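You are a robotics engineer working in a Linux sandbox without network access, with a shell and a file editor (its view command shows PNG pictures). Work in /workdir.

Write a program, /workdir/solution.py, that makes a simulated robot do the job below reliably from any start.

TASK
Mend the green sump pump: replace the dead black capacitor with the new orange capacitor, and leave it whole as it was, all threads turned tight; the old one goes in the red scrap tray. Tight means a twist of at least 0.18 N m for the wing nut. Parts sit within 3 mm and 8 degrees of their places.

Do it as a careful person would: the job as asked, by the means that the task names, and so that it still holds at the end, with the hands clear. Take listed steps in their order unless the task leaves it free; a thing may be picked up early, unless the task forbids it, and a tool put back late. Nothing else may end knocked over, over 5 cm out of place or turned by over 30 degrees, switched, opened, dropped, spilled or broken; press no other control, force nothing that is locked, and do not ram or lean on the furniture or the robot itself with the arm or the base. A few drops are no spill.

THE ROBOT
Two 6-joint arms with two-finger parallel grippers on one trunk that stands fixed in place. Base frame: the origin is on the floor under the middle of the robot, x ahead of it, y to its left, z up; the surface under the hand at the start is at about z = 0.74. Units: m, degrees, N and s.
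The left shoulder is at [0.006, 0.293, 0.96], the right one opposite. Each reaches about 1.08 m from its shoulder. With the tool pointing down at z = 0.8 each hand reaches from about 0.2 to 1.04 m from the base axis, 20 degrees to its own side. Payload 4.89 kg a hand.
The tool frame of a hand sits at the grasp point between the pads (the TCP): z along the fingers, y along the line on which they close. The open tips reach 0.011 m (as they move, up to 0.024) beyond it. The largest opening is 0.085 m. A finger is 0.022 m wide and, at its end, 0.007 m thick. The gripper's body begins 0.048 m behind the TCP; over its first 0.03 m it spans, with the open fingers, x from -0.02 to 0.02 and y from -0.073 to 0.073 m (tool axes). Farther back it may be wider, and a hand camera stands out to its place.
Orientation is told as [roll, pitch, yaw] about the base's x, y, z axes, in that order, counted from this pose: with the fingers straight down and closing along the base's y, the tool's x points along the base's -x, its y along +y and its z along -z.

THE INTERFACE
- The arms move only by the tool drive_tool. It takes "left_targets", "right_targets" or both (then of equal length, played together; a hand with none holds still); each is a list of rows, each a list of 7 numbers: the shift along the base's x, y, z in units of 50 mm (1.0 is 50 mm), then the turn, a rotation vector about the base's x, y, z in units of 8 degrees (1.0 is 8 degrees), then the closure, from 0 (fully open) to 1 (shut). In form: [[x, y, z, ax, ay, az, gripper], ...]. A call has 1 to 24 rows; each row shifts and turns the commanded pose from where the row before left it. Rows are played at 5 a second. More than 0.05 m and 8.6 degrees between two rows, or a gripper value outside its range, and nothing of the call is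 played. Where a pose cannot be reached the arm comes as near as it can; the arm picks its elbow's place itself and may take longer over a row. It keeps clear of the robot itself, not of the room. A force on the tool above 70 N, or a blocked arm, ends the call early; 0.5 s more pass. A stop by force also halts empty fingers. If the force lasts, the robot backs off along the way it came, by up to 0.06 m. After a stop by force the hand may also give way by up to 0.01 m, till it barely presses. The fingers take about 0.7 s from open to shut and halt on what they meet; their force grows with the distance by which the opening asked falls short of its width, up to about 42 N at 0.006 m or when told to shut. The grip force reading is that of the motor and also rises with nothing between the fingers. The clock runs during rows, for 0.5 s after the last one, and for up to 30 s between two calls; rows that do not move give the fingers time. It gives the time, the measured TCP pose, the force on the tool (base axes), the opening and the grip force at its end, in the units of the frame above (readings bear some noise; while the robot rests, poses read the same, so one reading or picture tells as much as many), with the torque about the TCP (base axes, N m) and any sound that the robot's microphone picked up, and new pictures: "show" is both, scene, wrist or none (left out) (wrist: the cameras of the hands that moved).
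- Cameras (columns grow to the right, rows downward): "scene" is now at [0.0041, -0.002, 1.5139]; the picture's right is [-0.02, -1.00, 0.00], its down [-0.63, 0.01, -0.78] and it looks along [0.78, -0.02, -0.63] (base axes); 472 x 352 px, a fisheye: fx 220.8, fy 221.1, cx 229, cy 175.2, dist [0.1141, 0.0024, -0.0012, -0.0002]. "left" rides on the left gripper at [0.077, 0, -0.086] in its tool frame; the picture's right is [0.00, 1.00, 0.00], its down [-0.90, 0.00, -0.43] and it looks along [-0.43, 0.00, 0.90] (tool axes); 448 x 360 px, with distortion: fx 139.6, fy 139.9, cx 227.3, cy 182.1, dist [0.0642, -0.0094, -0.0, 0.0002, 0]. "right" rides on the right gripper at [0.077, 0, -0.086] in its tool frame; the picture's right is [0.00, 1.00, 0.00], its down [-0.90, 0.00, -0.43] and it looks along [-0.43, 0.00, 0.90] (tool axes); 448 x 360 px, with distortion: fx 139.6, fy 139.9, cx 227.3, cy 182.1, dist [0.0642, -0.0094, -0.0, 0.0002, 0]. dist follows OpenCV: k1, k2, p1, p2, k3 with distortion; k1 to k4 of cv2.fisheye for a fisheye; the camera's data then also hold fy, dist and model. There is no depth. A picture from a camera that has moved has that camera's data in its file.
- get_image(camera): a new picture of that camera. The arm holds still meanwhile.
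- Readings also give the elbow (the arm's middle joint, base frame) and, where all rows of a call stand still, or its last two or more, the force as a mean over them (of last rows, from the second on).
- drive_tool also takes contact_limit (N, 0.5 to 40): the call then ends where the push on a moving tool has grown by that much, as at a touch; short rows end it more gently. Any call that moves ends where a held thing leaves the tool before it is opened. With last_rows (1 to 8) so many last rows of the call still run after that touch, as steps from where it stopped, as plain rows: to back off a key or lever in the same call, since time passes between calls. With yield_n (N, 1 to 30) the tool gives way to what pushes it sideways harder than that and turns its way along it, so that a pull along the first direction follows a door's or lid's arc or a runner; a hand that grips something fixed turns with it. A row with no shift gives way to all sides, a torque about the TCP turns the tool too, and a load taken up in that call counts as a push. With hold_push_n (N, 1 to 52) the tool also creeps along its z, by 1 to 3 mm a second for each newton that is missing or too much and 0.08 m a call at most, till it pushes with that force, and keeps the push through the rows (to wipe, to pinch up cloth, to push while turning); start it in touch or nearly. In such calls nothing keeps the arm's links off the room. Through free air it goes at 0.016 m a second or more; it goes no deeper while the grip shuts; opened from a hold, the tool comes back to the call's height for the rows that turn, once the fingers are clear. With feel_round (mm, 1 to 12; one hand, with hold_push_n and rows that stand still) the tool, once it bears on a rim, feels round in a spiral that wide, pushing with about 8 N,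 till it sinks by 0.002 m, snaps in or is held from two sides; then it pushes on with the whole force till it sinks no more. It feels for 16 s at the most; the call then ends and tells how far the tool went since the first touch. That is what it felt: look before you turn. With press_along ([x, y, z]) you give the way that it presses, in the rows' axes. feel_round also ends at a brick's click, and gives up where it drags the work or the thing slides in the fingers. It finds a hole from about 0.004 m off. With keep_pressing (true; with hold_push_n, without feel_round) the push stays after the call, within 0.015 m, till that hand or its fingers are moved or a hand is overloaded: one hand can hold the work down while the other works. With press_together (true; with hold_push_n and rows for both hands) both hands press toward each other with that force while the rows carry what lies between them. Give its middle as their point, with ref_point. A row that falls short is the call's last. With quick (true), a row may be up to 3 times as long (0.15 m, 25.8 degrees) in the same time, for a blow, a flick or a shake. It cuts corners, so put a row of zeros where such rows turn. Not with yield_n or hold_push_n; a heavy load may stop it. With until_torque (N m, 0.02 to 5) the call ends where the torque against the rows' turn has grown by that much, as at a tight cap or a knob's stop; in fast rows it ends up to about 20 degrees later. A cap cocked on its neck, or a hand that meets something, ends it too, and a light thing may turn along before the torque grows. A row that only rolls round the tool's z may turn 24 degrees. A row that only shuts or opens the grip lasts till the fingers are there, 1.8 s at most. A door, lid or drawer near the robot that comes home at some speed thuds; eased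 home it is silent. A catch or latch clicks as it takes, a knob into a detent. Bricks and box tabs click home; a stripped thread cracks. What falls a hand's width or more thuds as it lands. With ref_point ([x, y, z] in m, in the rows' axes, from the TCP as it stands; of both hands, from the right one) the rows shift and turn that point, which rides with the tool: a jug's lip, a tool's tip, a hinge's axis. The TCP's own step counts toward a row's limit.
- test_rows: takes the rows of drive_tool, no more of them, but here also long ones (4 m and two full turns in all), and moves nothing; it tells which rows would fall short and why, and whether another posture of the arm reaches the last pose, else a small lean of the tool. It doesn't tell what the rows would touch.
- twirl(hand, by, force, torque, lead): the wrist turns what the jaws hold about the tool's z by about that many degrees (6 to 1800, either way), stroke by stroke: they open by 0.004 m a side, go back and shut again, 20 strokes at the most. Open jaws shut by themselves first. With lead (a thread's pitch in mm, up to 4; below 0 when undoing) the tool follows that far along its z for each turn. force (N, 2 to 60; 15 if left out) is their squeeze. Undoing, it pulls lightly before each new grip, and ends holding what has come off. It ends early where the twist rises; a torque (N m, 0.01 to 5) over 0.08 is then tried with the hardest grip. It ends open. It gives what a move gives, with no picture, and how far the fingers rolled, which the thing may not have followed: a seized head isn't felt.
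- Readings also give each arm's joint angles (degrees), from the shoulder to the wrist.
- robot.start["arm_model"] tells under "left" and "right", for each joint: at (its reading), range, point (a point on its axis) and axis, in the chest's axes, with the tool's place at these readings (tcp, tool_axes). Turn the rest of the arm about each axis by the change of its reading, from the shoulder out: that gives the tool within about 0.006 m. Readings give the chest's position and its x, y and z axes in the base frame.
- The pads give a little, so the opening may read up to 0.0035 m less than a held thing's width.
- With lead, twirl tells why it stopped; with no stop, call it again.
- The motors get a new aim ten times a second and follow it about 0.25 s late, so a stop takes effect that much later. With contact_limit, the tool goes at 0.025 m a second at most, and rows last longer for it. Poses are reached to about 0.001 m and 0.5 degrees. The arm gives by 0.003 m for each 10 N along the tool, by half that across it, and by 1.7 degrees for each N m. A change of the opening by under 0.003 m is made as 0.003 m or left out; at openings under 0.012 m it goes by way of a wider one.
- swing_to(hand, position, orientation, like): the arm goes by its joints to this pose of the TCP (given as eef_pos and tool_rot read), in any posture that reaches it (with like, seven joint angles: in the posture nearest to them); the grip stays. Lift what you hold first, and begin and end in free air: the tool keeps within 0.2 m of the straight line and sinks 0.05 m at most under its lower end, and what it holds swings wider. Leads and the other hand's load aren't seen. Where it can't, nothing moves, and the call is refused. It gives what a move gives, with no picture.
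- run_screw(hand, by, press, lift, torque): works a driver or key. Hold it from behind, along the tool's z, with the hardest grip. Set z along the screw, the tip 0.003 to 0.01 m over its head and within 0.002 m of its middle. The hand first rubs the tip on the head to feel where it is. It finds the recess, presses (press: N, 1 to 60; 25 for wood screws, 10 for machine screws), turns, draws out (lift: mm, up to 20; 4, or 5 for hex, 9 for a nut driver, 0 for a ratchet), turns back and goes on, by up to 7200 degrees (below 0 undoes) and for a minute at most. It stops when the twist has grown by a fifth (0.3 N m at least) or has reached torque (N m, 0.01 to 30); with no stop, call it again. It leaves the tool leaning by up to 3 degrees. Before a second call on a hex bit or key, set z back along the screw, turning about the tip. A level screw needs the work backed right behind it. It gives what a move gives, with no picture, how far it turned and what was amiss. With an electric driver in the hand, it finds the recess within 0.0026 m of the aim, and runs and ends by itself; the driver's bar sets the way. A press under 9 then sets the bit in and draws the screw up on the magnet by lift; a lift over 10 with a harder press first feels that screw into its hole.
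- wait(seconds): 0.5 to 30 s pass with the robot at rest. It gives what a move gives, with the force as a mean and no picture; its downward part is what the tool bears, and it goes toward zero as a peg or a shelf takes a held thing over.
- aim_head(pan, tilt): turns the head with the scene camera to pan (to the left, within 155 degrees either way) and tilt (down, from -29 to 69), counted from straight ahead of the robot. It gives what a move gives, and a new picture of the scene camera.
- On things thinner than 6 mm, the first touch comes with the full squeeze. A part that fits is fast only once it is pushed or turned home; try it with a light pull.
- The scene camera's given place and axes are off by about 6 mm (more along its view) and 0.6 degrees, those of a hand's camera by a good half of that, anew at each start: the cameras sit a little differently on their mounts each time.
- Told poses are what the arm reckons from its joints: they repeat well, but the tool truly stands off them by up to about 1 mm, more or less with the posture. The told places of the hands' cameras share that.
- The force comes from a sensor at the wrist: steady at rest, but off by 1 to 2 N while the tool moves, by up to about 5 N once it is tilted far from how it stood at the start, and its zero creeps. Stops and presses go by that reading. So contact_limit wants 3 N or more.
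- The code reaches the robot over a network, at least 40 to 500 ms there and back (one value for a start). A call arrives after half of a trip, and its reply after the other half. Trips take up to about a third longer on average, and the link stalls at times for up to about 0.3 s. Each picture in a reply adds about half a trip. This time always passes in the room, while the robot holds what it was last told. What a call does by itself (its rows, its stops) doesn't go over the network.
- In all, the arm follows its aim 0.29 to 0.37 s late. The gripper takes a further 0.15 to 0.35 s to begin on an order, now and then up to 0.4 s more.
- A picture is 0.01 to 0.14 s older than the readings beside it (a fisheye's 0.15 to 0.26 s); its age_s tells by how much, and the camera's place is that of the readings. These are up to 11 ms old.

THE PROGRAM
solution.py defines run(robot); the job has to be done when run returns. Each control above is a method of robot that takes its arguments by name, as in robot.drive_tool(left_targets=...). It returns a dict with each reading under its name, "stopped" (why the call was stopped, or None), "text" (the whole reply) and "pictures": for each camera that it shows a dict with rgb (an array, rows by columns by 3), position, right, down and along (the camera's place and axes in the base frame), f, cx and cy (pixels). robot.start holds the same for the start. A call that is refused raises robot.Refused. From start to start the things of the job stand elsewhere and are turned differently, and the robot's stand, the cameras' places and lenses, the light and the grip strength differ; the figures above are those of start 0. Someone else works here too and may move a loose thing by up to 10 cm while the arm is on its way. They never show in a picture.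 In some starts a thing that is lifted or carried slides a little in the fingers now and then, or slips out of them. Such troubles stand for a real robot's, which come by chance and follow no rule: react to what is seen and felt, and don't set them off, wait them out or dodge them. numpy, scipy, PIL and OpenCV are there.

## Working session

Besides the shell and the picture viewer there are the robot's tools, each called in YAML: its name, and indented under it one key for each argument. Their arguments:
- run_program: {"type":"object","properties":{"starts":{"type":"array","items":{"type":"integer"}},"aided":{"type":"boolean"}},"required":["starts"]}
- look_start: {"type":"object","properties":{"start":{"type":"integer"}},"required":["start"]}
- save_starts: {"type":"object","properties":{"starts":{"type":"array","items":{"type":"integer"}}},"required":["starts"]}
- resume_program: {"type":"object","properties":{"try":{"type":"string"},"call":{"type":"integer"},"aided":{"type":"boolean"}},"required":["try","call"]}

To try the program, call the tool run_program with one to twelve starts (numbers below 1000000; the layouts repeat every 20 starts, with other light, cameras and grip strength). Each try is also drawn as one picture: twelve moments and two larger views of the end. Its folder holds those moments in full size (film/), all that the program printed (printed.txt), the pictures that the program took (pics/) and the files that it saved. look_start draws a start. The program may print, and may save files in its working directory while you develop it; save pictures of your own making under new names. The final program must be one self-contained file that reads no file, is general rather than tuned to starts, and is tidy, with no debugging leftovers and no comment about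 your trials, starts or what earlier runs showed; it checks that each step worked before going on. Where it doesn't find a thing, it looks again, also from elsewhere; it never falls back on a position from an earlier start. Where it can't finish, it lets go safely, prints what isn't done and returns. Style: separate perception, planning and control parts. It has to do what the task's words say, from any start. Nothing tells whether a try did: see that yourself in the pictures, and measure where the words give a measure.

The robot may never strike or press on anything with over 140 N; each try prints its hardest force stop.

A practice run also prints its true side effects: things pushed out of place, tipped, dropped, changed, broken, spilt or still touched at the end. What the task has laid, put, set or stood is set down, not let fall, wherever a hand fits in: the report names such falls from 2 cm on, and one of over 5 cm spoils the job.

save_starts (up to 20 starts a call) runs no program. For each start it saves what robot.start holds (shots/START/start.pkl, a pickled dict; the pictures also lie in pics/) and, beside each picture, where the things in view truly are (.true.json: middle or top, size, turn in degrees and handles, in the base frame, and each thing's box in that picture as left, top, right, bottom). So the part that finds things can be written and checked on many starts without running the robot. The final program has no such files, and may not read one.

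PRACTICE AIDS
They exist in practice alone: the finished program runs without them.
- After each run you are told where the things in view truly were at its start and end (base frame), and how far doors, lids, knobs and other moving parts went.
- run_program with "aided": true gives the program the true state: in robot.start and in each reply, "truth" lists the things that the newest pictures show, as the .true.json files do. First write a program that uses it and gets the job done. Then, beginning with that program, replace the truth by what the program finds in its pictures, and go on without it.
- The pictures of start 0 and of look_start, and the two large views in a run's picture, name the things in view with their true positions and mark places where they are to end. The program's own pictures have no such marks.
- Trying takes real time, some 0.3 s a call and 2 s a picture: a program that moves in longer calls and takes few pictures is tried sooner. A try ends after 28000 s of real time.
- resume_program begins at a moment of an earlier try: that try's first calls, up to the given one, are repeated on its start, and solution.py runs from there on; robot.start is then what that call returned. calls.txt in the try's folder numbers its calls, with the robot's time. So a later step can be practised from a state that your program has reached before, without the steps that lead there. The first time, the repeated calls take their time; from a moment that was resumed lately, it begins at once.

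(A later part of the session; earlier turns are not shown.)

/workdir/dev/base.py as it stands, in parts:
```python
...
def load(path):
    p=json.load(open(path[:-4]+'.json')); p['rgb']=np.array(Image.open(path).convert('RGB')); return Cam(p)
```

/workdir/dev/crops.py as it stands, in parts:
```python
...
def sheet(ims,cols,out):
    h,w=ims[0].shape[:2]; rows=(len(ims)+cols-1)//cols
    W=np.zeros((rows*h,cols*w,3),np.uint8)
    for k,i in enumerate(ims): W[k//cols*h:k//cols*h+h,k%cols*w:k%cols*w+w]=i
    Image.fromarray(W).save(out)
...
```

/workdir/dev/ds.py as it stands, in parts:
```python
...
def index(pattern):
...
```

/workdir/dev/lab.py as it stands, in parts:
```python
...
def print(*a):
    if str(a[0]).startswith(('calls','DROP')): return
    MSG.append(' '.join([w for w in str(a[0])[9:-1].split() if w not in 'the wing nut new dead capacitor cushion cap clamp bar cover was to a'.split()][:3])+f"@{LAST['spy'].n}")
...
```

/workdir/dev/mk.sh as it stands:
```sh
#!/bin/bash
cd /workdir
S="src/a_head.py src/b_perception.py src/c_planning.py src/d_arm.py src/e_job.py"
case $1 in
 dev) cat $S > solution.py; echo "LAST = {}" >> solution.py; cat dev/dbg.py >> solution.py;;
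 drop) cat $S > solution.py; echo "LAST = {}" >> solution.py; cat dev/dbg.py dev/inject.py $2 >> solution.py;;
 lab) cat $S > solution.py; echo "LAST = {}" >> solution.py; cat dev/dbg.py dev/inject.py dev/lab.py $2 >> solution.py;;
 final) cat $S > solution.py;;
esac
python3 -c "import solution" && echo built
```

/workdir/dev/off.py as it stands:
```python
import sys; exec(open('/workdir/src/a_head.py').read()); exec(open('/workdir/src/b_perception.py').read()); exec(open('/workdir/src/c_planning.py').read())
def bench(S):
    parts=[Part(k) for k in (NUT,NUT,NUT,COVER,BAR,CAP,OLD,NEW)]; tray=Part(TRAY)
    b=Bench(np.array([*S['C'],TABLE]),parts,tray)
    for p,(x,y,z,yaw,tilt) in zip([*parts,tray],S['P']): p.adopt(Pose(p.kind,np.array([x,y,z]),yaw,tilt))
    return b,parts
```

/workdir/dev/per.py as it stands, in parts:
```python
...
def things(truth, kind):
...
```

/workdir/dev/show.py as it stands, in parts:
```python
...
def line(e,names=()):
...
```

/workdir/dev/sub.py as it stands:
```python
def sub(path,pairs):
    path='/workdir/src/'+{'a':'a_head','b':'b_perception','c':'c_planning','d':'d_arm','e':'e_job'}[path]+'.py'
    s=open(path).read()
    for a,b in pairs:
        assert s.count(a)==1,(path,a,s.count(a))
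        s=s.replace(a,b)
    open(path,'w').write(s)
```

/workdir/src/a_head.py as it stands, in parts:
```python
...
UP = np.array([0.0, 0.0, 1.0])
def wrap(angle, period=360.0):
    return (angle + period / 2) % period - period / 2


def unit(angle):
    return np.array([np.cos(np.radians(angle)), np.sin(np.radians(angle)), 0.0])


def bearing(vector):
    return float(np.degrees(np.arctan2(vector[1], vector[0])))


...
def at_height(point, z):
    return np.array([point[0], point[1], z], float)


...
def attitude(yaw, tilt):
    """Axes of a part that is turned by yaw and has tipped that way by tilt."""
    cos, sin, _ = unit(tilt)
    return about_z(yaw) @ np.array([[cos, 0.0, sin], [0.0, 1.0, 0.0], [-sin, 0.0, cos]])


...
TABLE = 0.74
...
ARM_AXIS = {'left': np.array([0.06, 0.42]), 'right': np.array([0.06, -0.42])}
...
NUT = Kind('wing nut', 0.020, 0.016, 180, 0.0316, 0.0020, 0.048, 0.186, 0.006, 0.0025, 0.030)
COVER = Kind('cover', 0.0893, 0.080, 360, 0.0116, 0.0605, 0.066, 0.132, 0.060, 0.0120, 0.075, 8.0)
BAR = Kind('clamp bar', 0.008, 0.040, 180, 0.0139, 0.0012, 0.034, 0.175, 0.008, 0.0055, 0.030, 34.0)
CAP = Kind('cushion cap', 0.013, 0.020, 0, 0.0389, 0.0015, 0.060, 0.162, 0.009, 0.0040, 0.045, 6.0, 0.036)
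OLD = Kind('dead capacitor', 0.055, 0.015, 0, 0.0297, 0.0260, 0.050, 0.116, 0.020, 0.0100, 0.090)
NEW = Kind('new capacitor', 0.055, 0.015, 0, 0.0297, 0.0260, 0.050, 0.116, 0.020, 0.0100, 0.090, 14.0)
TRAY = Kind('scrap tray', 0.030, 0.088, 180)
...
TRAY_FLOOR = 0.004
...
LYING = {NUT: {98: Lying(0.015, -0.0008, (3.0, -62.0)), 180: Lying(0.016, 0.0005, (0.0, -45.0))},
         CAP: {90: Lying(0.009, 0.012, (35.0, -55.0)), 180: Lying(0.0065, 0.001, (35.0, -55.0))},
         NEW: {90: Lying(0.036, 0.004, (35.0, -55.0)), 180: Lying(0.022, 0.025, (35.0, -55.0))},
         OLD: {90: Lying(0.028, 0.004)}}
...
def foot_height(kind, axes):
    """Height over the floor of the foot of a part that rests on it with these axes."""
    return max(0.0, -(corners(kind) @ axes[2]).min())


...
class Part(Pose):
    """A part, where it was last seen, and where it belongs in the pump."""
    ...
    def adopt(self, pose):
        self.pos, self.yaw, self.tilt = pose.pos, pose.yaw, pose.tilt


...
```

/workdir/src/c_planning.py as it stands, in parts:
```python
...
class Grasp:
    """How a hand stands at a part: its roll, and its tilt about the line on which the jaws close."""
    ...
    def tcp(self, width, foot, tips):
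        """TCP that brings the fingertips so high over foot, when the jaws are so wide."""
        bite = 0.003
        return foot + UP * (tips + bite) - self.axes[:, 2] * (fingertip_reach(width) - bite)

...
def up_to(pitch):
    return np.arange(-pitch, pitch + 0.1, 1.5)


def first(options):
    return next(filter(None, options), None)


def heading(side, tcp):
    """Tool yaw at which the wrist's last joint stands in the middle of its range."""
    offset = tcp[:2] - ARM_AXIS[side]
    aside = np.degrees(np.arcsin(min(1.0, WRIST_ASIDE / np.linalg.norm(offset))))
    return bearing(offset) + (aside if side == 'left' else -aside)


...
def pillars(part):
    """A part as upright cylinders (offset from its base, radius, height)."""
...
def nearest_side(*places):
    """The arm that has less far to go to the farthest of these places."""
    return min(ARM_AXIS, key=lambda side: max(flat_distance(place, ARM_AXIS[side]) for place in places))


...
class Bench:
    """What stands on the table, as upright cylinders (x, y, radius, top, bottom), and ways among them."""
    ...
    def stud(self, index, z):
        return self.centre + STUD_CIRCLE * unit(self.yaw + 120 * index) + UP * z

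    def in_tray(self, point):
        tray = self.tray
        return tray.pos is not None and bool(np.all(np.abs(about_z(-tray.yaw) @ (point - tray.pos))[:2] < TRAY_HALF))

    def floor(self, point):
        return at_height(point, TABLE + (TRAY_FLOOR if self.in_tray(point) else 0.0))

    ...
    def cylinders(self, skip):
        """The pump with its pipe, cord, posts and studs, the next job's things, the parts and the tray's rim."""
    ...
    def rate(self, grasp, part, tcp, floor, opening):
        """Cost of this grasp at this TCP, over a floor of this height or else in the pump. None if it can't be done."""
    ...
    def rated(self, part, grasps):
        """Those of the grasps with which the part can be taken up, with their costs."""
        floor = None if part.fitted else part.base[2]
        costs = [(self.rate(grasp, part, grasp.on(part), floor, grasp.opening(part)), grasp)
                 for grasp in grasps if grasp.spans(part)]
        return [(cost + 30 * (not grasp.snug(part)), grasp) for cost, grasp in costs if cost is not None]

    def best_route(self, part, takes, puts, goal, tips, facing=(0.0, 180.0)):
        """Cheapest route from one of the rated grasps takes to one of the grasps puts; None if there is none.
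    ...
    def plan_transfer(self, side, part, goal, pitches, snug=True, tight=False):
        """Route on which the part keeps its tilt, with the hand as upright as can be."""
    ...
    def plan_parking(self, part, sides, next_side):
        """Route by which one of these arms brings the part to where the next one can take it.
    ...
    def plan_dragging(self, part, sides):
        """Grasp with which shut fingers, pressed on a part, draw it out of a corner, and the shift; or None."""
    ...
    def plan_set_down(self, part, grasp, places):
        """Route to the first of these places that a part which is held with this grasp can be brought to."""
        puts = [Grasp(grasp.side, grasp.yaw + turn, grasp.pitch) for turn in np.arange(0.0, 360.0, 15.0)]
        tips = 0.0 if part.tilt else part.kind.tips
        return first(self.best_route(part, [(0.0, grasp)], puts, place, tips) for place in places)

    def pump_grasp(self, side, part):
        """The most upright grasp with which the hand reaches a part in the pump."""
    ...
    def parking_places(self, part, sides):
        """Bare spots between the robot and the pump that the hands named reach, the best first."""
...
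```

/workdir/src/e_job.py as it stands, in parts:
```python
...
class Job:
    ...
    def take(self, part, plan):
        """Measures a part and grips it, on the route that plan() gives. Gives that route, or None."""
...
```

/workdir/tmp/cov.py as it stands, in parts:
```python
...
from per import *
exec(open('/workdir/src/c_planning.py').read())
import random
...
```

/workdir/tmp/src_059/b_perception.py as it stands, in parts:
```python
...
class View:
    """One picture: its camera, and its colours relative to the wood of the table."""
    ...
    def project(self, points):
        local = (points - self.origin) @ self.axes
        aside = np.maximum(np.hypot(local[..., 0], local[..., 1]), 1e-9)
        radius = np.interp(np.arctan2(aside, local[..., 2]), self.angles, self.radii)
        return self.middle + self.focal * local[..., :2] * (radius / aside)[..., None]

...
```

run_program:
  starts: [206,183,165]
  aided: true

```text
start 206: the program ran to its end; ended at 536 s after 210 calls; force stops 0; side effects: none; picture: runs/060_start206/film.png
truly, at the start (base frame, m): new orange capacitor middle [0.809, 0.051, 0.767], turned -111.0 degrees; sump pump cover middle [0.657, 0.02, 0.918], turned -90.0 degrees; wing nut middle [0.713, 0.02, 0.93], turned -90.0 degrees; wing nut middle [0.611, 0.079, 0.93], turned -90.0 degrees; wing nut middle [0.611, -0.039, 0.93], turned -90.0 degrees; red scrap tray top [0.598, 0.235, 0.744], turned -77.0 degrees; casing tube middle [0.655, 0.43, 0.809], turned -90.0 degrees; green sump pump middle [0.653, 0.008, 0.836], turned -90.0 degrees
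truly, at the end (base frame, m): new orange capacitor middle [0.927, 0.125, 0.755], turned -58.0 degrees; red cushion cap middle [0.385, 0.011, 0.746], turned -90.0 degrees; sump pump cover middle [0.357, 0.12, 0.786], turned -90.0 degrees; clamp bar middle [0.435, 0.22, 0.744], turned -90.0 degrees; wing nut middle [0.465, 0.06, 0.75], turned 70.0 degrees; wing nut middle [0.485, 0.14, 0.75], turned 66.0 degrees; wing nut middle [0.465, -0.02, 0.75], turned -48.0 degrees; dead black capacitor middle [0.598, 0.235, 0.771], turned -60.0 degrees; red scrap tray top [0.598, 0.235, 0.744], turned -77.0 degrees
new n171 FAIL the new capacitor was not found +35

start 183: the program ran to its end; ended at 728 s after 288 calls; force stops 0; side effects: none; picture: runs/060_start183/film.png
truly, at the start (base frame, m): new orange capacitor middle [0.782, 0.01, 0.767], turned 137.0 degrees; sump pump cover middle [0.657, -0.08, 0.918], turned -90.0 degrees; wing nut middle [0.713, -0.08, 0.93], turned -90.0 degrees; wing nut middle [0.611, -0.021, 0.93], turned -90.0 degrees; wing nut middle [0.611, -0.139, 0.93], turned -90.0 degrees; red scrap tray top [0.513, 0.118, 0.744], turned -59.0 degrees; casing tube middle [0.655, 0.33, 0.809], turned -90.0 degrees; green sump pump middle [0.653, -0.092, 0.836], turned -90.0 degrees
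truly, at the end (base frame, m): new orange capacitor middle [0.386, -0.051, 0.767], turned 77.0 degrees; red cushion cap middle [0.466, -0.27, 0.746], turned -145.0 degrees; sump pump cover middle [0.597, -0.28, 0.786], turned -90.0 degrees; clamp bar middle [0.385, -0.16, 0.744], turned -90.0 degrees; wing nut middle [0.466, -0.109, 0.75], turned -57.0 degrees; wing nut middle [0.475, -0.189, 0.75], turned 56.0 degrees; wing nut middle [0.466, -0.03, 0.75], turned -50.0 degrees; dead black capacitor middle [0.513, 0.118, 0.771], turned -75.0 degrees; red scrap tray top [0.513, 0.118, 0.744], turned -59.0 degrees
new n165 [0,0,14] t0 e2 b0 m0.00 ok +23  
new n189 [-22,1,2] t90 e1 b90 m1.08 ok +34  
new n225 [0,0,15] t14 e5 b0 m0.00 ok +23  
new n250 [0,0,15] t14 e6 b0 m0.00 ok +23

start 165: the program ran to its end; ended at 1160 s after 455 calls; force stops 0; side effects: none; picture: runs/060_start165/film.png
truly, at the start (base frame, m): new orange capacitor middle [0.728, -0.149, 0.767], turned 16.0 degrees; sump pump cover middle [0.607, 0.02, 0.918], turned -90.0 degrees; wing nut middle [0.663, 0.02, 0.93], turned -90.0 degrees; wing nut middle [0.561, 0.079, 0.93], turned -90.0 degrees; wing nut middle [0.561, -0.039, 0.93], turned -90.0 degrees; red scrap tray top [0.689, 0.204, 0.744], turned -125.0 degrees; green sump pump middle [0.604, 0.008, 0.836], turned -90.0 degrees
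truly, at the end (base frame, m): new orange capacitor middle [0.555, 0.25, 0.755], turned 11.0 degrees; red cushion cap middle [0.375, -0.01, 0.746], turned -90.0 degrees; sump pump cover middle [0.417, 0.3, 0.786], turned -90.0 degrees; clamp bar middle [0.335, 0.109, 0.744], turned -90.0 degrees; wing nut middle [0.415, 0.06, 0.75], turned 74.0 degrees; wing nut middle [0.435, 0.139, 0.75], turned 50.0 degrees; wing nut middle [0.495, 0.199, 0.75], turned -10.0 degrees; dead black capacitor middle [0.688, 0.203, 0.771], turned -156.0 degrees; red scrap tray top [0.689, 0.204, 0.744], turned -125.0 degrees
new n178 [10,-21,2] t90 e5 b90 m1.08 ok +50  left fingers@196
new n229 [5,-18,2] t90 e7 b90 m1.08 ok +50  
new n281 [0,0,14] t0 e1 b0 m0.00 ok +24  
new n307 [3,-1,15] t90 e5 b90 m1.05 FAIL no way was found to bring the new capacitor to its place +141 t90
```

```bash
cd /workdir; python3 dev/story.py 060_start165 307 450 | grep -v "view\|release\|lower\|lift" | cut -c1-170 | head -70; python3 - <<'EOF'
import sys; sys.path.insert(0,'/workdir/dev')
from per import *
I=[e for e in index('060_start206') if 'search' in e['tag']]
sheet([cv2.resize(pic(e)['rgb'],None,fx=1.3,fy=1.3) for e in (I[0],I[5],I[8],I[13])],2,'/workdir/tmp/v.png')
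EOF
```

```text
307 lab/carry l[595 19 942] r[0 0 -90] w0.0 F[-0 0 0] stopped in row 1: the held thing left the tool B(555 249 740 y0 t0) T(623 7 887 y-75 t90)
308 lab/recover/free_hand l[595 19 942] r[0 0 -90] w40.2 B(555 249 740 y0 t0) T(623 7 887 y-75 t90)
309 lab/recover/free_hand/rise l[594 19 982] r[0 0 -90] w40.2 B(555 249 740 y0 t0) T(623 7 887 y-75 t90)
310 lab/recover/sits_in_pump l[596 20 975] r[0 0 -90] w49.9 B(595 20 876 y90 t0) T(623 7 887 y-75 t90)
311 recover/sits_in_pump/touch_top l[596 20 975] r[0 0 -90] w0.0 B(595 20 876 y90 t0) T(623 7 887 y-75 t90)
313 lab/recover/sits_in_pump/rise l[595 20 950] r[0 0 -90] w0.0 B(595 20 876 y90 t0) T(623 7 887 y-75 t90)
314 lab/recover/search l[594 69 1050] r[0 0 0] w85.0 B(595 20 876 y90 t0) T(623 7 887 y-75 t90)
316 lab/recover/search l[594 -31 1050] r[0 0 0] w85.0 B(595 20 876 y90 t0) T(623 7 887 y-75 t90)
318 ep/pick/park/take/look_closely l[624 8 975] r[-0 0 -165] w50.3 B(598 1 892 y15 t90) T(623 7 887 y-75 t90)
320 ep/pick/park/take/look_closely l[624 8 975] r[0 0 15] w50.3 B(598 1 892 y15 t90) T(623 7 887 y-75 t90)
322 lab/step/pick/park/take/grip l[632 9 976] r[0 0 14] w50.3 B(598 1 892 y14 t90) T(623 7 887 y-75 t90)
324 lab/step/pick/park/take/grip l[633 10 897] r[0 0 14] w29.6 B(598 1 892 y14 t90) T(623 7 887 y-75 t90)
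327 /step/pick/park/set_down/carry l[552 258 789] r[-0 -0 104] w29.3 B(598 1 892 y14 t90) T(555 249 779 y15 t90)
332 ep/pick/park/take/look_closely l[555 249 838] r[-0 -0 105] w49.9 B(562 223 755 y105 t90) T(555 249 755 y15 t90)
334 ep/pick/park/take/look_closely l[555 249 839] r[0 0 -75] w49.9 B(562 223 755 y105 t90) T(555 249 755 y15 t90)
336 lab/step/pick/park/take/grip l[553 257 838] r[0 0 -76] w49.9 B(562 222 755 y104 t90) T(555 249 755 y15 t90)
338 lab/step/pick/park/take/grip l[553 257 768] r[0 0 -76] w29.3 B(562 222 755 y104 t90) T(555 249 755 y14 t90)
340 /step/pick/park/set_down/carry l[553 258 798] r[0 0 -76] w29.3 B(562 222 755 y104 t90) T(555 250 785 y14 t90)
345 ep/pick/park/take/look_closely l[556 249 839] r[0 0 103] w49.9 B(562 223 755 y104 t90) T(556 250 755 y14 t90)
347 ep/pick/park/take/look_closely l[556 249 839] r[0 0 -77] w49.9 B(562 223 755 y104 t90) T(556 250 755 y14 t90)
349 lab/step/pick/park/take/grip l[553 258 839] r[0 0 -77] w49.9 B(562 223 755 y104 t90) T(556 250 755 y14 t90)
351 lab/step/pick/park/take/grip l[553 258 767] r[0 0 -77] w29.3 B(562 223 755 y104 t90) T(555 250 755 y14 t90)
353 /step/pick/park/set_down/carry l[553 258 798] r[0 0 -77] w29.3 B(562 223 755 y104 t90) T(555 250 785 y14 t90)
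358 ep/pick/park/take/look_closely l[555 249 839] r[0 -0 103] w49.9 B(561 223 755 y103 t90) T(555 250 755 y14 t90)
360 ep/pick/park/take/look_closely l[555 249 839] r[0 0 -77] w49.9 B(561 223 755 y103 t90) T(555 250 755 y14 t90)
362 lab/step/pick/park/take/grip l[552 258 839] r[0 0 -77] w49.9 B(561 223 755 y103 t90) T(555 250 755 y14 t90)
364 lab/step/pick/park/take/grip l[553 258 768] r[0 0 -77] w29.3 B(561 223 755 y103 t90) T(555 250 755 y13 t90)
366 /step/pick/park/set_down/carry l[553 257 798] r[0 0 -77] w29.3 B(561 223 755 y103 t90) T(555 249 784 y13 t90)
371 ep/pick/park/take/look_closely l[555 250 839] r[0 0 103] w49.9 B(562 223 755 y103 t90) T(555 250 755 y13 t90)
373 ep/pick/park/take/look_closely l[555 250 839] r[0 -0 -77] w49.9 B(562 223 755 y103 t90) T(555 250 755 y13 t90)
375 lab/step/pick/park/take/grip l[553 258 838] r[0 -0 -76] w49.9 B(561 223 755 y103 t90) T(555 250 755 y13 t90)
377 lab/step/pick/park/take/grip l[553 258 768] r[0 -0 -76] w29.3 B(561 223 755 y103 t90) T(555 250 755 y14 t90)
379 /step/pick/park/set_down/carry l[553 257 797] r[0 -0 -76] w29.3 B(561 223 755 y103 t90) T(555 249 785 y14 t90)
384 ep/pick/park/take/look_closely l[555 249 839] r[-0 0 104] w49.9 B(561 222 755 y104 t90) T(555 249 755 y14 t90)
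386 ep/pick/park/take/look_closely l[555 248 839] r[-0 0 -76] w49.9 B(561 222 755 y104 t90) T(555 249 755 y14 t90)
388 lab/step/pick/park/take/grip l[553 257 839] r[0 -0 -76] w49.9 B(561 222 755 y104 t90) T(555 249 755 y14 t90)
390 lab/step/pick/park/take/grip l[553 257 768] r[0 -0 -76] w29.3 B(561 222 755 y104 t90) T(555 249 755 y14 t90)
392 /step/pick/park/set_down/carry l[553 258 797] r[-0 -0 -76] w29.3 B(561 222 755 y104 t90) T(555 250 785 y14 t90)
397 ep/pick/park/take/look_closely l[555 250 838] r[0 0 103] w49.9 B(561 223 755 y103 t90) T(555 250 755 y14 t90)
399 ep/pick/park/take/look_closely l[555 250 838] r[0 0 -77] w49.9 B(561 223 755 y103 t90) T(555 250 755 y14 t90)
401 lab/step/pick/park/take/grip l[553 258 838] r[0 0 -77] w49.9 B(561 223 755 y103 t90) T(555 250 755 y14 t90)
403 lab/step/pick/park/take/grip l[553 259 768] r[0 0 -77] w29.3 B(561 223 755 y103 t90) T(555 250 755 y13 t90)
405 /step/pick/park/set_down/carry l[553 258 798] r[0 0 -77] w29.3 B(561 223 755 y103 t90) T(555 249 785 y13 t90)
410 ep/pick/park/take/look_closely l[554 249 839] r[0 -0 102] w49.9 B(560 222 755 y102 t90) T(555 249 755 y13 t90)
412 ep/pick/park/take/look_closely l[554 249 839] r[0 0 -77] w49.9 B(560 222 755 y102 t90) T(555 249 755 y13 t90)
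414 lab/step/pick/park/take/grip l[552 258 838] r[0 0 -77] w49.9 B(560 222 755 y102 t90) T(555 249 755 y13 t90)
416 lab/step/pick/park/take/grip l[553 258 768] r[0 0 -77] w29.3 B(560 222 755 y102 t90) T(555 249 755 y13 t90)
418 /step/pick/park/set_down/carry l[553 258 798] r[0 0 -77] w29.6 B(560 222 755 y102 t90) T(555 249 778 y9 t86)
423 ep/pick/park/take/look_closely l[555 249 839] r[-0 -0 102] w50.3 B(561 221 755 y102 t90) T(556 249 755 y12 t90)
425 ep/pick/park/take/look_closely l[555 249 839] r[0 -0 -78] w50.3 B(561 221 755 y102 t90) T(556 249 755 y12 t90)
427 lab/step/pick/park/take/grip l[554 257 839] r[0 -0 -78] w50.3 B(561 222 755 y101 t90) T(556 249 755 y12 t90)
429 lab/step/pick/park/take/grip l[554 257 768] r[0 -0 -78] w29.3 B(561 222 755 y101 t90) T(556 248 755 y12 t90)
431 /step/pick/park/set_down/carry l[553 258 797] r[0 -0 -78] w29.3 B(561 222 755 y101 t90) T(555 249 784 y12 t90)
436 ep/pick/park/take/look_closely l[555 249 838] r[0 0 101] w49.9 B(561 222 755 y102 t90) T(555 249 755 y12 t90)
438 ep/pick/park/take/look_closely l[555 249 839] r[-0 -0 -78] w49.9 B(561 222 755 y102 t90) T(555 249 755 y12 t90)
440 lab/step/pick/park/take/grip l[554 258 838] r[-0 0 -79] w49.9 B(560 222 755 y101 t90) T(555 249 755 y12 t90)
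442 lab/step/pick/park/take/grip l[553 258 768] r[-0 0 -79] w29.3 B(560 222 755 y101 t90) T(555 249 755 y11 t90)
444 /step/pick/park/set_down/carry l[553 258 798] r[-0 0 -79] w29.3 B(560 222 755 y101 t90) T(555 250 785 y11 t90)
449 lab/withdraw/free_hand l[554 258 816] r[-0 0 -79] w58.1 B(559 222 755 y100 t90) T(555 250 755 y11 t90)
450 lab/withdraw/free_hand/rise l[553 258 856] r[-0 0 -79] w58.1 B(559 222 755 y100 t90) T(555 250 755 y11 t90)
```

View /workdir/tmp/v.png

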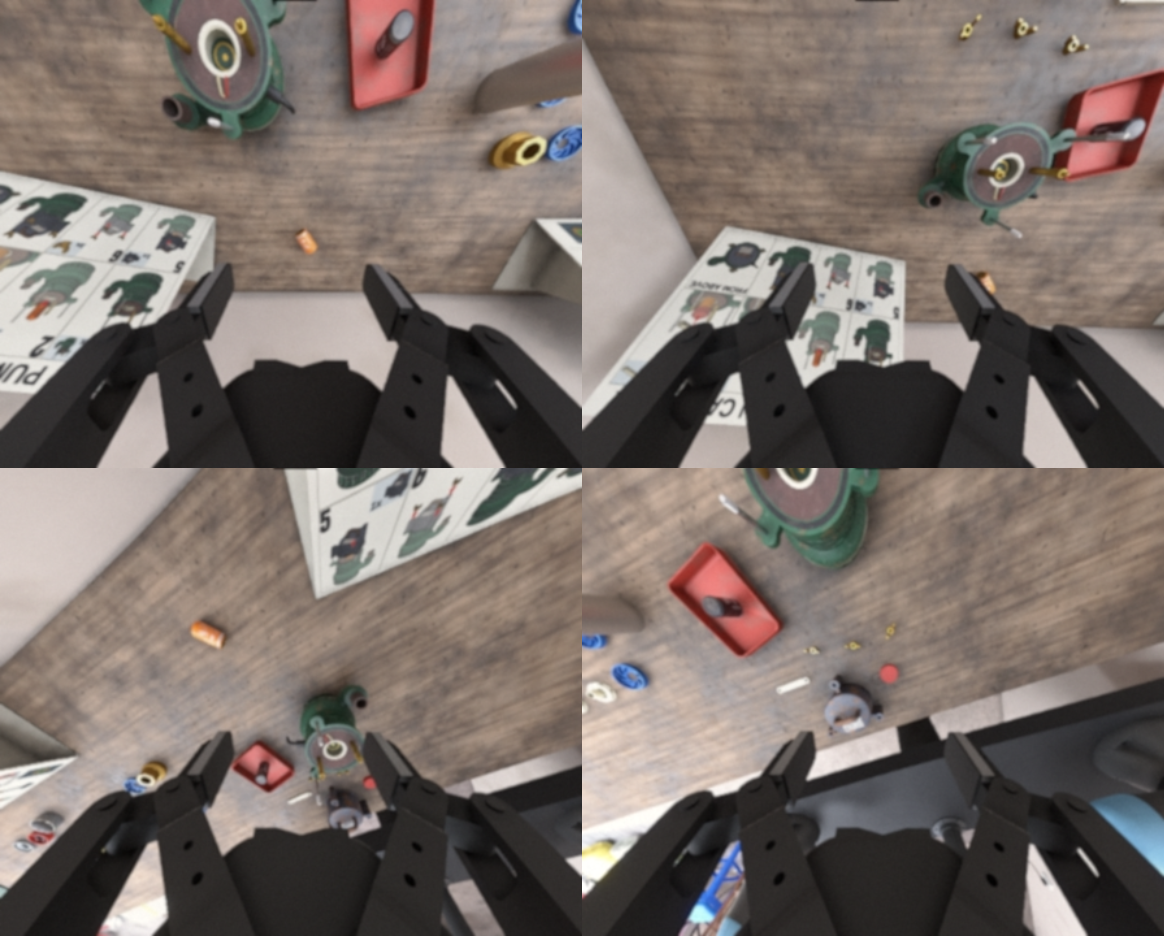

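```bash
cd /workdir; cat > tmp/s165.py <<'EOF'
exec(open('/workdir/dev/off.py').read())
import time
T=TABLE
S=dict(C=(0.595,0.02),P=[(0.415,0.06,T,164,0),(0.435,0.139,T,140,0),(0.495,0.199,T,80,0),(0.417,0.288,T,90,0),(0.335,0.109,T,90,0),(0.375,-0.01,T,0,0),(0.688,0.203,T+0.004,0,0),(0.562,0.222,0.755,104,90),(0.689,0.204,T,-125,0)])
b,parts=bench(S); p=parts[-1]; b.views=[type('V',(),{'shows':lambda s,n,pts:np.ones(pts.shape[:-1],bool)})()]
for side in ('left','right'):
    print(side,b.rated(p,[Grasp(side,p.yaw+180,35.0)]))
    for place in b.parking_places(p,{side,'left'}):
        puts=[Grasp(side,heading(side,place)+t,-55.0) for t in (90,-90,70,-70,110,-110,50,-50,130,-130)]
        print('  ',np.round(place,3),[None if c is None else round(c) for c in (b.rate(g,p,g.tcp(0.03,place,g.corner),T,0.05) for g in puts)])
        gs=[Grasp(side,y+180,35.0) for y in range(0,360,30)]
        print('        takes',[None if c is None else round(c) for c in (b.rate(g,p,g.tcp(0.03,place,g.corner),T,0.05) for g in gs)])
EOF
python3 tmp/s165.py
cat > tmp/leaf.py <<'EOF'
import sys; sys.path.insert(0,'/workdir/dev')
from per import *
ims=[]
for run in sorted(os.path.basename(d) for d in glob.glob('/workdir/runs/05[67]_*')):
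    I=index(run); e=I[0]; C=things([t for x in I[:6] for t in x['truth']],COVER)[0][0]
    p=pic(e); v=View(p)
    xs=np.arange(0.0,0.55,0.0025); ys=np.arange(0.6,-0.6,-0.0025)
    G=np.dstack([*np.meshgrid(xs[::-1]+C[0]-0.0,ys+C[1],indexing='ij'),np.full((len(xs),len(ys)),TABLE)])
    im=cv2.remap(p['rgb'],np.float32(v.project(G)),None,cv2.INTER_LINEAR)
    for x in (0.1,0.2,0.3,0.4): cv2.line(im,(0,int((0.55-x)/0.0025)),(480,int((0.55-x)/0.0025)),(0,255,0),1)
    for y in (-0.4,-0.2,0,0.2,0.4): cv2.line(im,(int((0.6-y)/0.0025),0),(int((0.6-y)/0.0025),220),(0,255,0),1)
    cv2.putText(im,f'{run[9:]} {C[0]:.2f} {C[1]:.2f}',(2,12),0,0.45,(255,255,0),1); ims.append(im)
sheet(ims,4,'/workdir/tmp/v.png')
EOF
python3 tmp/leaf.py
```

```text
left []
   [0.555 0.25  0.74 ] [None, None, None, None, None, None, None, None, None, None]
        takes [None, 55, None, None, None, None, None, None, 45, None, None, None]
   [ 0.625 -0.16   0.74 ] [None, 60, None, None, None, 60, None, None, None, 61]
        takes [None, None, None, None, None, None, 57, None, 36, None, None, None]
   [0.305 0.02  0.74 ] [67, 59, 70, 61, 60, 55, None, 67, None, 55]
        takes [41, 43, 41, 39, 53, 40, 37, 35, 41, 43, None, None]
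   [0.435 0.    0.74 ] [None, None, None, None, None, 73, None, 76, 75, 70]
        takes [None, None, 53, 56, None, 52, 53, 50, 55, 57, None, None]
   [0.385 0.17  0.74 ] [None, None, None, None, None, 74, None, None, None, 70]
        takes [None, None, None, None, None, None, 55, 51, 54, None, 50, None]
right []
   [ 0.625 -0.16   0.74 ] [None, 57, None, 56, None, 58, None, 56, None, 59]
        takes [None, None, None, None, None, 57, 35, 35, 36, 38, 40, 41]
   [0.305 0.01  0.74 ] [57, 69, 63, 68, 55, 72, 62, None, 55, 69]
        takes [35, None, None, 44, 35, 35, 35, 35, 44, 46, 44, 35]
   [0.435 0.    0.74 ] [None, 72, 76, None, None, 75, 76, None, None, None]
        takes [None, None, None, 56, None, 52, 53, 50, 55, 57, 55, None]
   [ 0.585 -0.11   0.74 ] [None, 63, None, 66, None, 58, None, None, None, 59]
        takes [None, None, None, None, None, None, None, 35, 36, 40, 49, None]
   [ 0.495 -0.03   0.74 ] [73, None, None, None, 70, 67, None, None, 63, 58]
        takes [None, None, None, None, None, 41, 35, 35, 35, 53, None, None]
```

View /workdir/tmp/v.png

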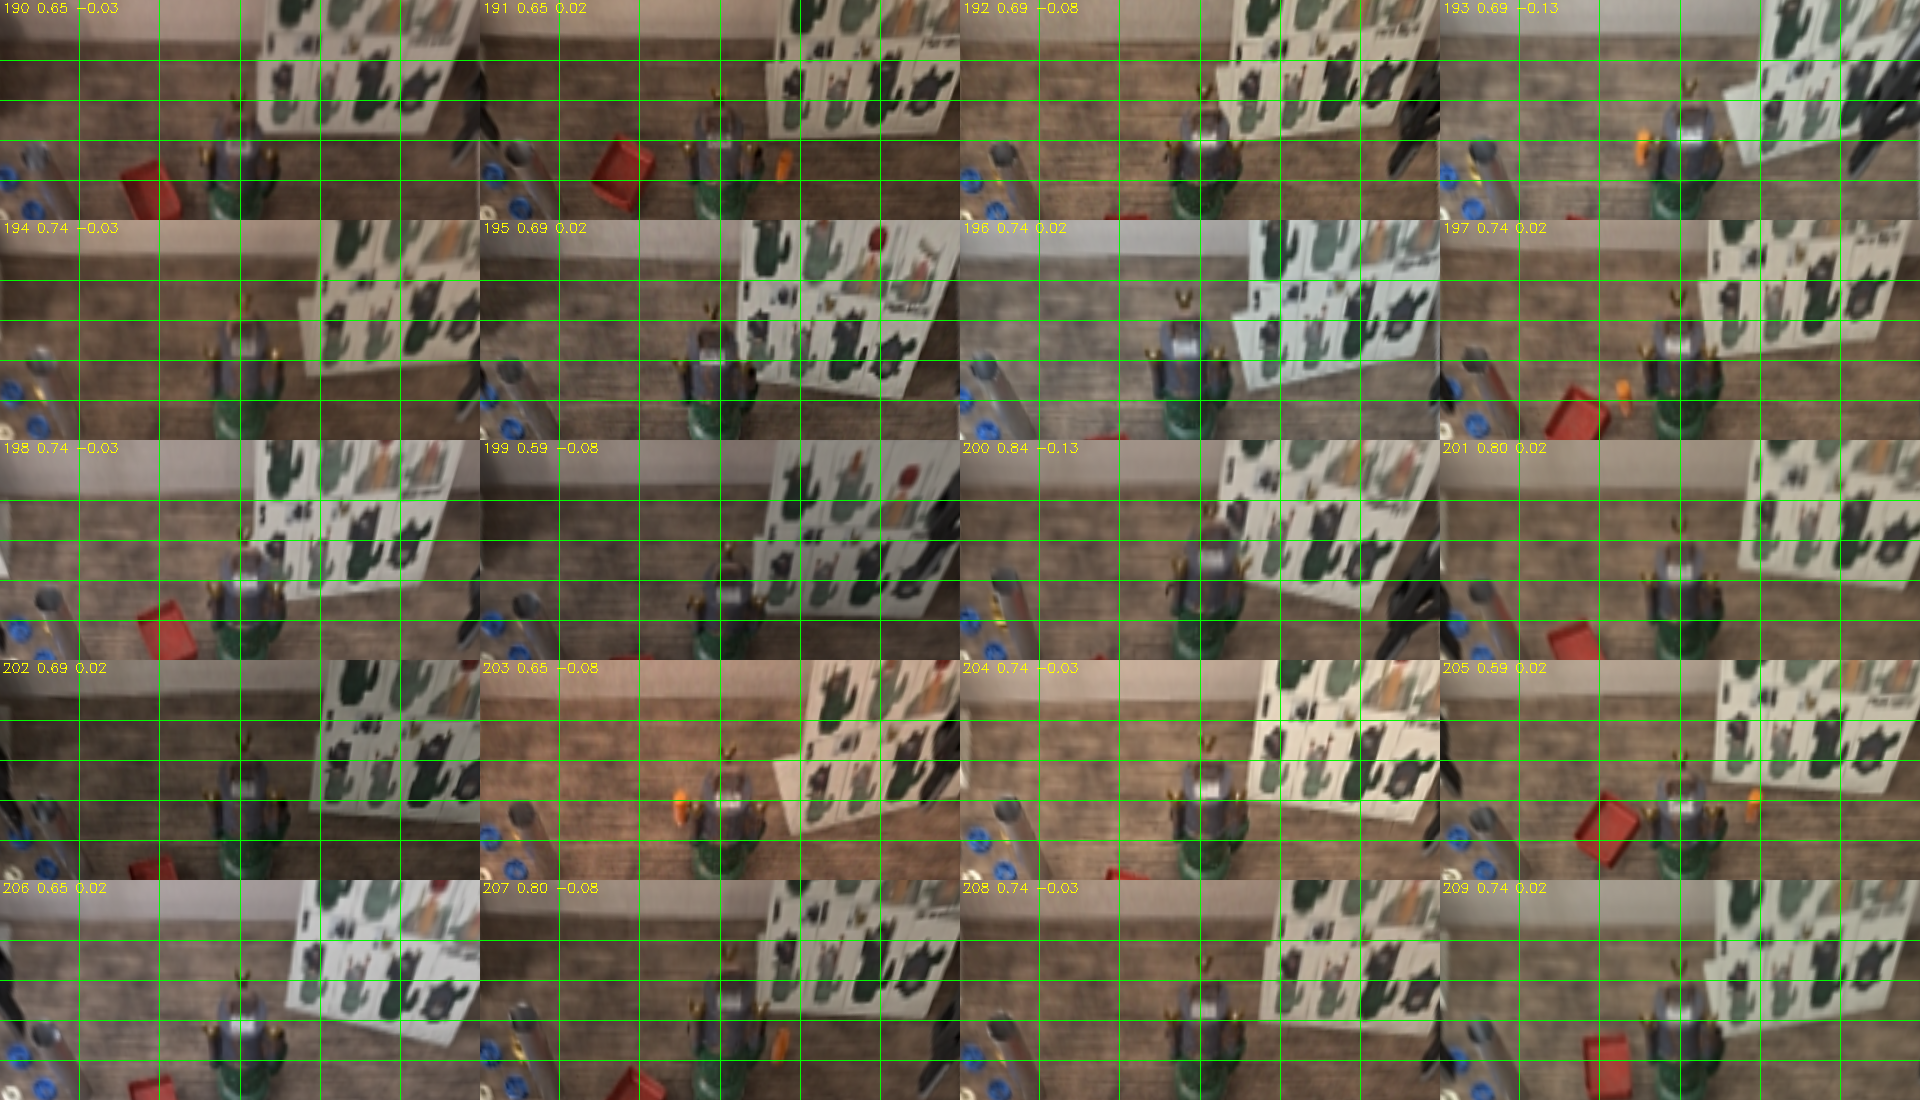

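```bash
cd /workdir/dev; python3 - <<'EOF'
from sub import sub
sub('c',[('''    def best_route(self, part, takes, puts, goal, tips, facing=(0.0, 180.0)):
''','''    def best_route(self, part, takes, puts, goal, tips, facings=(0.0,), margin=180.0):
'''),
('''        The part has to end with the yaw that facing gives, within the margin that it gives.
''','''        The part has to end within margin of one of the yaws facings.
'''),
('''                if abs(wrap(part.yaw + turn - facing[0])) <= facing[1]:
''','''                if any(abs(wrap(part.yaw + turn - yaw)) <= margin for yaw in facings):
'''),
('''        best, facing = None, (0.0, 180.0)
''','''        best, facing = None, ()
'''),
('''            facing = (self.yaw + 90, 90.0)
        elif part.tilt and part.period and part.kind is not OLD and snug:
            facing = (bearing(goal - self.centre), 30.0)
''','''            facing = [self.yaw + 90], 90.0
        elif part.tilt and part.kind is not OLD and snug:
            facing = self.righting_yaws(side, part, goal), 8.0
'''),
('''0.0 if part.tilt else part.kind.tips, facing)
''','''0.0 if part.tilt else part.kind.tips, *facing)
'''),
('''    def plan_righting(self, side, part, goal):
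''','''    def righting_yaws(self, side, part, goal):
        """Yaws at which a part that has tipped over is best laid at goal, for this arm to right it."""
        kind, costs = part.kind, {}
        for yaw in part.yaw + np.arange(0.0, 360.0, 15.0):
            grasp = Grasp(side, yaw + 180, LYING[kind][part.tilt].pitches[0])
            cost = self.rate(grasp, part, grasp.tcp(kind.width, goal, grasp.corner), goal[2], kind.opening)
            if cost is not None:
                costs[yaw] = cost
        return [yaw for yaw, cost in costs.items() if cost < min(costs.values()) + 10]

    def plan_righting(self, side, part, goal):
''')])
EOF
cd ..; cat >> tmp/s165.py <<'EOF'
t=time.time(); r=b.plan_parking(p,['left','right'],'left'); print(r,time.time()-t)
p.yaw+=r.put.yaw-r.take.yaw; p.pos=r.goal+UP*0.015-unit(p.yaw)*0.0275
t=time.time(); r=b.plan_parking(p,['left','right'],'left'); print(r,time.time()-t)
EOF
python3 tmp/s165.py | tail -4; ls dev/t1[5-9].py; head -40 dev/t19.py
```

```text
   [ 0.495 -0.03   0.74 ] [73, None, None, None, 70, 67, None, None, 63, 58]
        takes [None, None, None, None, None, 41, 35, 35, 35, 53, None, None]
Route(take=Grasp(side='left', yaw=284, pitch=np.float64(0.0), tight=False), put=Grasp(side='left', yaw=np.float64(404.0), pitch=np.float64(0.0), tight=False), goal=array([0.555, 0.25 , 0.74 ]), cost=np.float64(15.372521783446913)) 1.3471345901489258
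Route(take=Grasp(side='left', yaw=np.float64(404.0), pitch=35.0, tight=False), put=Grasp(side='left', yaw=np.float64(-126.22473895377388), pitch=-55.0, tight=False), goal=array([ 0.625, -0.16 ,  0.74 ]), cost=np.float64(111.04280709848805)) 0.07658505439758301
dev/t15.py
dev/t16.py
dev/t17.py
dev/t18.py
dev/t19.py
import sys; sys.path.insert(0,'/workdir/dev')
from per import *
ims=[]
for run,ns,C in (('030_start126',(74,82,98),(0.645,0.02)),('030_start124',(201,),(0.745,-0.03)),('030_start127',None,(0.795,-0.08))):
    D=[e for e in index(run) if e['cam']!='scene']
    D=[e for e in D if e['meta']['position'][2]<0.95 and flat_distance(e['meta']['position'],C)<0.27]
    for e in D[::max(1,len(D)//2)][:2]:
        p=pic(e); v=View(p); c=np.array([*C,TABLE]); uv=v.project(c+UP*0.06); r=110; sc=2.0
        im=crop(p['rgb'],uv,r,sc)
        for rad,z,col in ((0.055,0.0,(0,255,0)),(0.055,0.02,(0,255,0)),(0.05,0.07,(255,255,0)),(0.055,0.132,(0,255,255))):
            q=(v.project(c+ring(rad,z))-uv+r)*sc; cv2.polylines(im,[np.rint(q*16).astype(np.int32)],True,col,1,cv2.LINE_AA,4)
        ims.append(im)
sheet(ims,3,'/workdir/tmp/v.png')
```

```bash
cd /workdir; cat > dev/mc.py <<'EOF'
"""planner-only Monte Carlo: a part lands somewhere; can the planner bring it home?  argv: half, n per kind and layout"""
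import sys; sys.path.insert(0,'/workdir/dev')
from per import *
exec(open('/workdir/src/c_planning.py').read())
half,N=int(sys.argv[1]),int(sys.argv[2]); rng=np.random.default_rng(half+int(sys.argv[3]) if len(sys.argv)>3 else half)
if not os.path.exists('/workdir/tmp/layouts.pkl'):
    LAY=[]
    for d in sorted(glob.glob('/workdir/runs/05[67]_*')):
        T=[t for e in index(os.path.basename(d))[:12] for t in e['truth']]
        LAY.append((int(d[-3:])%20,things(T,COVER)[0][0],things(T,NEW)[0][0],things(T,TRAY)[0]))
    pickle.dump(LAY,open('/workdir/tmp/layouts.pkl','wb'))
LAY=pickle.load(open('/workdir/tmp/layouts.pkl','rb'))
class Wood:
    def shows(s,n,pts): return np.ones(pts.shape[:-1],bool)
def lay(part,middle,yaw,tilt,floor=TABLE):
    axes=attitude(yaw,tilt); part.yaw,part.tilt,part.fitted=yaw,tilt,False
    part.pos=at_height(middle,floor+foot_height(part.kind,axes))-at_height(axes[:,2],0)*part.kind.height/2
def apply(part,route):
    tilt=part.tilt
    if route.take.pitch!=route.put.pitch: tilt=0 if part.tilt!=180 else (98 if part.kind is NUT else 90)
    yaw=part.yaw+route.put.yaw-route.take.yaw if part.tilt!=180 or route.take.pitch==route.put.pitch else route.put.yaw+180
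    lay(part,route.goal,yaw+rng.normal(0,2),tilt)
    part.pos=part.pos+np.append(rng.normal(0,0.001,2),0)
out=[]
for L,C,Np,(Tp,Ty,_) in LAY[half::2]:
    nuts=[Part(NUT,fitted=True) for _ in range(3)]; cover,bar,cap,old=(Part(k,fitted=True) for k in (COVER,BAR,CAP,OLD)); new=Part(NEW,at_height(Np,TABLE)); tray=Part(TRAY,Tp,Ty)
    parts=[*nuts,cover,bar,cap,old,new]; b=Bench(at_height(C,TABLE),parts,tray); b.views=[Wood()]
    for p in parts:
        p.home=(b.stud(nuts.index(p),0.0) if p.kind is NUT else b.centre)+UP*p.kind.seat
        if p.fitted: p.pos,p.yaw=p.home,90.0
    main=nearest_side(*(n.home for n in nuts))
    def trial(part):
        keep=replace(part)
        for _ in range(N):
            while True:
                m=b.centre+np.array([rng.uniform(-0.28,0.10),rng.uniform(-0.22,0.22),0]); tilt=rng.choice([0,*LYING.get(part.kind,())]) if part.kind is not NEW else rng.choice([90,90,90,180,0])
                lay(part,m,rng.uniform(0,360),int(tilt)); cyl=b.cylinders(part); cyl=cyl[cyl[:,4]<TABLE+0.02]
                if m[0]>0.30 and not b.in_tray(m) and min((np.linalg.norm((part.base+a)[:2]-cyl[:,:2],axis=1)-cyl[:,2]).min()-r for a,r,_ in pillars(part))>-0.002: break
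            start=(np.round((m-b.centre)[:2]*100).astype(int).tolist(),round(part.yaw),int(tilt)); steps=''; t0=time.time(); worst=0
            for _ in range(9):
                t1=time.time()
                if part.kind is OLD: route=first(b.plan_transfer(s,part,b.floor(tray.pos),up_to(24)) for s in ARM_AXIS); nxt=nearest_side(tray.pos)
                else: route=None if part.tilt else b.plan_transfer(main,part,part.home,up_to(18 if part.kind is NUT else 6)); nxt=main
                if route: steps+='H'; break
                sides=sorted(ARM_AXIS,key=lambda s:s!=nearest_side(part.pos)); route=b.plan_parking(part,sides,nxt)
                if route: steps+='R' if route.take.pitch!=route.put.pitch else 'p'; apply(part,route)
                else:
                    plan=None if part.kind is COVER else b.plan_dragging(part,sides)
                    if not plan: steps+='X'; break
                    steps+='d'; part.pos=part.pos+plan[1]
                worst=max(worst,time.time()-t1)
            out.append((part.kind.name,L,start,steps,round(max(worst,time.time()-t1),1)))
        part.adopt(keep); part.fitted=keep.fitted
    for p in parts[:6]:
        if p.kind is NUT: route=b.plan_set_down(p,b.pump_grasp(main,p),b.parking_places(p,{main})); p.yaw=route.take.yaw
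        else: route=b.plan_parking(p,[main],main)
        apply(p,route)
        if p is nuts[2] or p.kind is not NUT: trial(p)
    trial(old); lay(old,tray.pos,0,0,TABLE+TRAY_FLOOR); trial(new)
pickle.dump(out,open(f'/workdir/tmp/mc{half}.pkl','wb'))
EOF
cat > dev/mcr.py <<'EOF'
import pickle
from collections import Counter
O=sum((pickle.load(open(f'/workdir/tmp/mc{k}.pkl','rb')) for k in (0,1)),[])
for k in sorted({o[0] for o in O}):
    M=[o for o in O if o[0]==k]; print(k,len(M),Counter(o[3] for o in M).most_common(),'worst s',max(o[4] for o in M))
    for o in M:
        if not o[3].endswith('H'): print('     ',o[1:])
EOF
python3 dev/mc.py 0 0; time (timeout 560 python3 dev/mc.py 0 3 & timeout 560 python3 dev/mc.py 1 3; wait); python3 dev/mcr.py
```

```text
clamp bar 60 [('H', 42), ('pH', 13), ('dH', 4), ('dpH', 1)] worst s 9.3
cover 60 [('H', 59), ('pH', 1)] worst s 0.1
cushion cap 60 [('H', 15), ('RH', 12), ('RpRH', 11), ('RRH', 10), ('pRH', 7), ('pH', 2), ('dpRH', 1), ('pRpRH', 1), ('dRH', 1)] worst s 23.5
dead capacitor 60 [('H', 48), ('pH', 10), ('X', 1), ('dH', 1)] worst s 29.9
      (18, ([8, 2], 121, 0), 'X', 29.9)
new capacitor 60 [('pRH', 20), ('RH', 15), ('H', 11), ('RRH', 6), ('RpRH', 4), ('pRRH', 1), ('pH', 1), ('ppRH', 1), ('X', 1)] worst s 21.3
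      (9, ([10, -1], 174, 90), 'X', 21.3)
wing nut 60 [('H', 18), ('RRH', 14), ('pRH', 10), ('RH', 8), ('pRRH', 7), ('pH', 3)] worst s 9.0
real	4m43.774s
user	7m39.139s
sys	0m0.213s
```

```bash
cd /workdir; dev/mk.sh dev; awk 'length>120' src/*.py
```

```text
built
```

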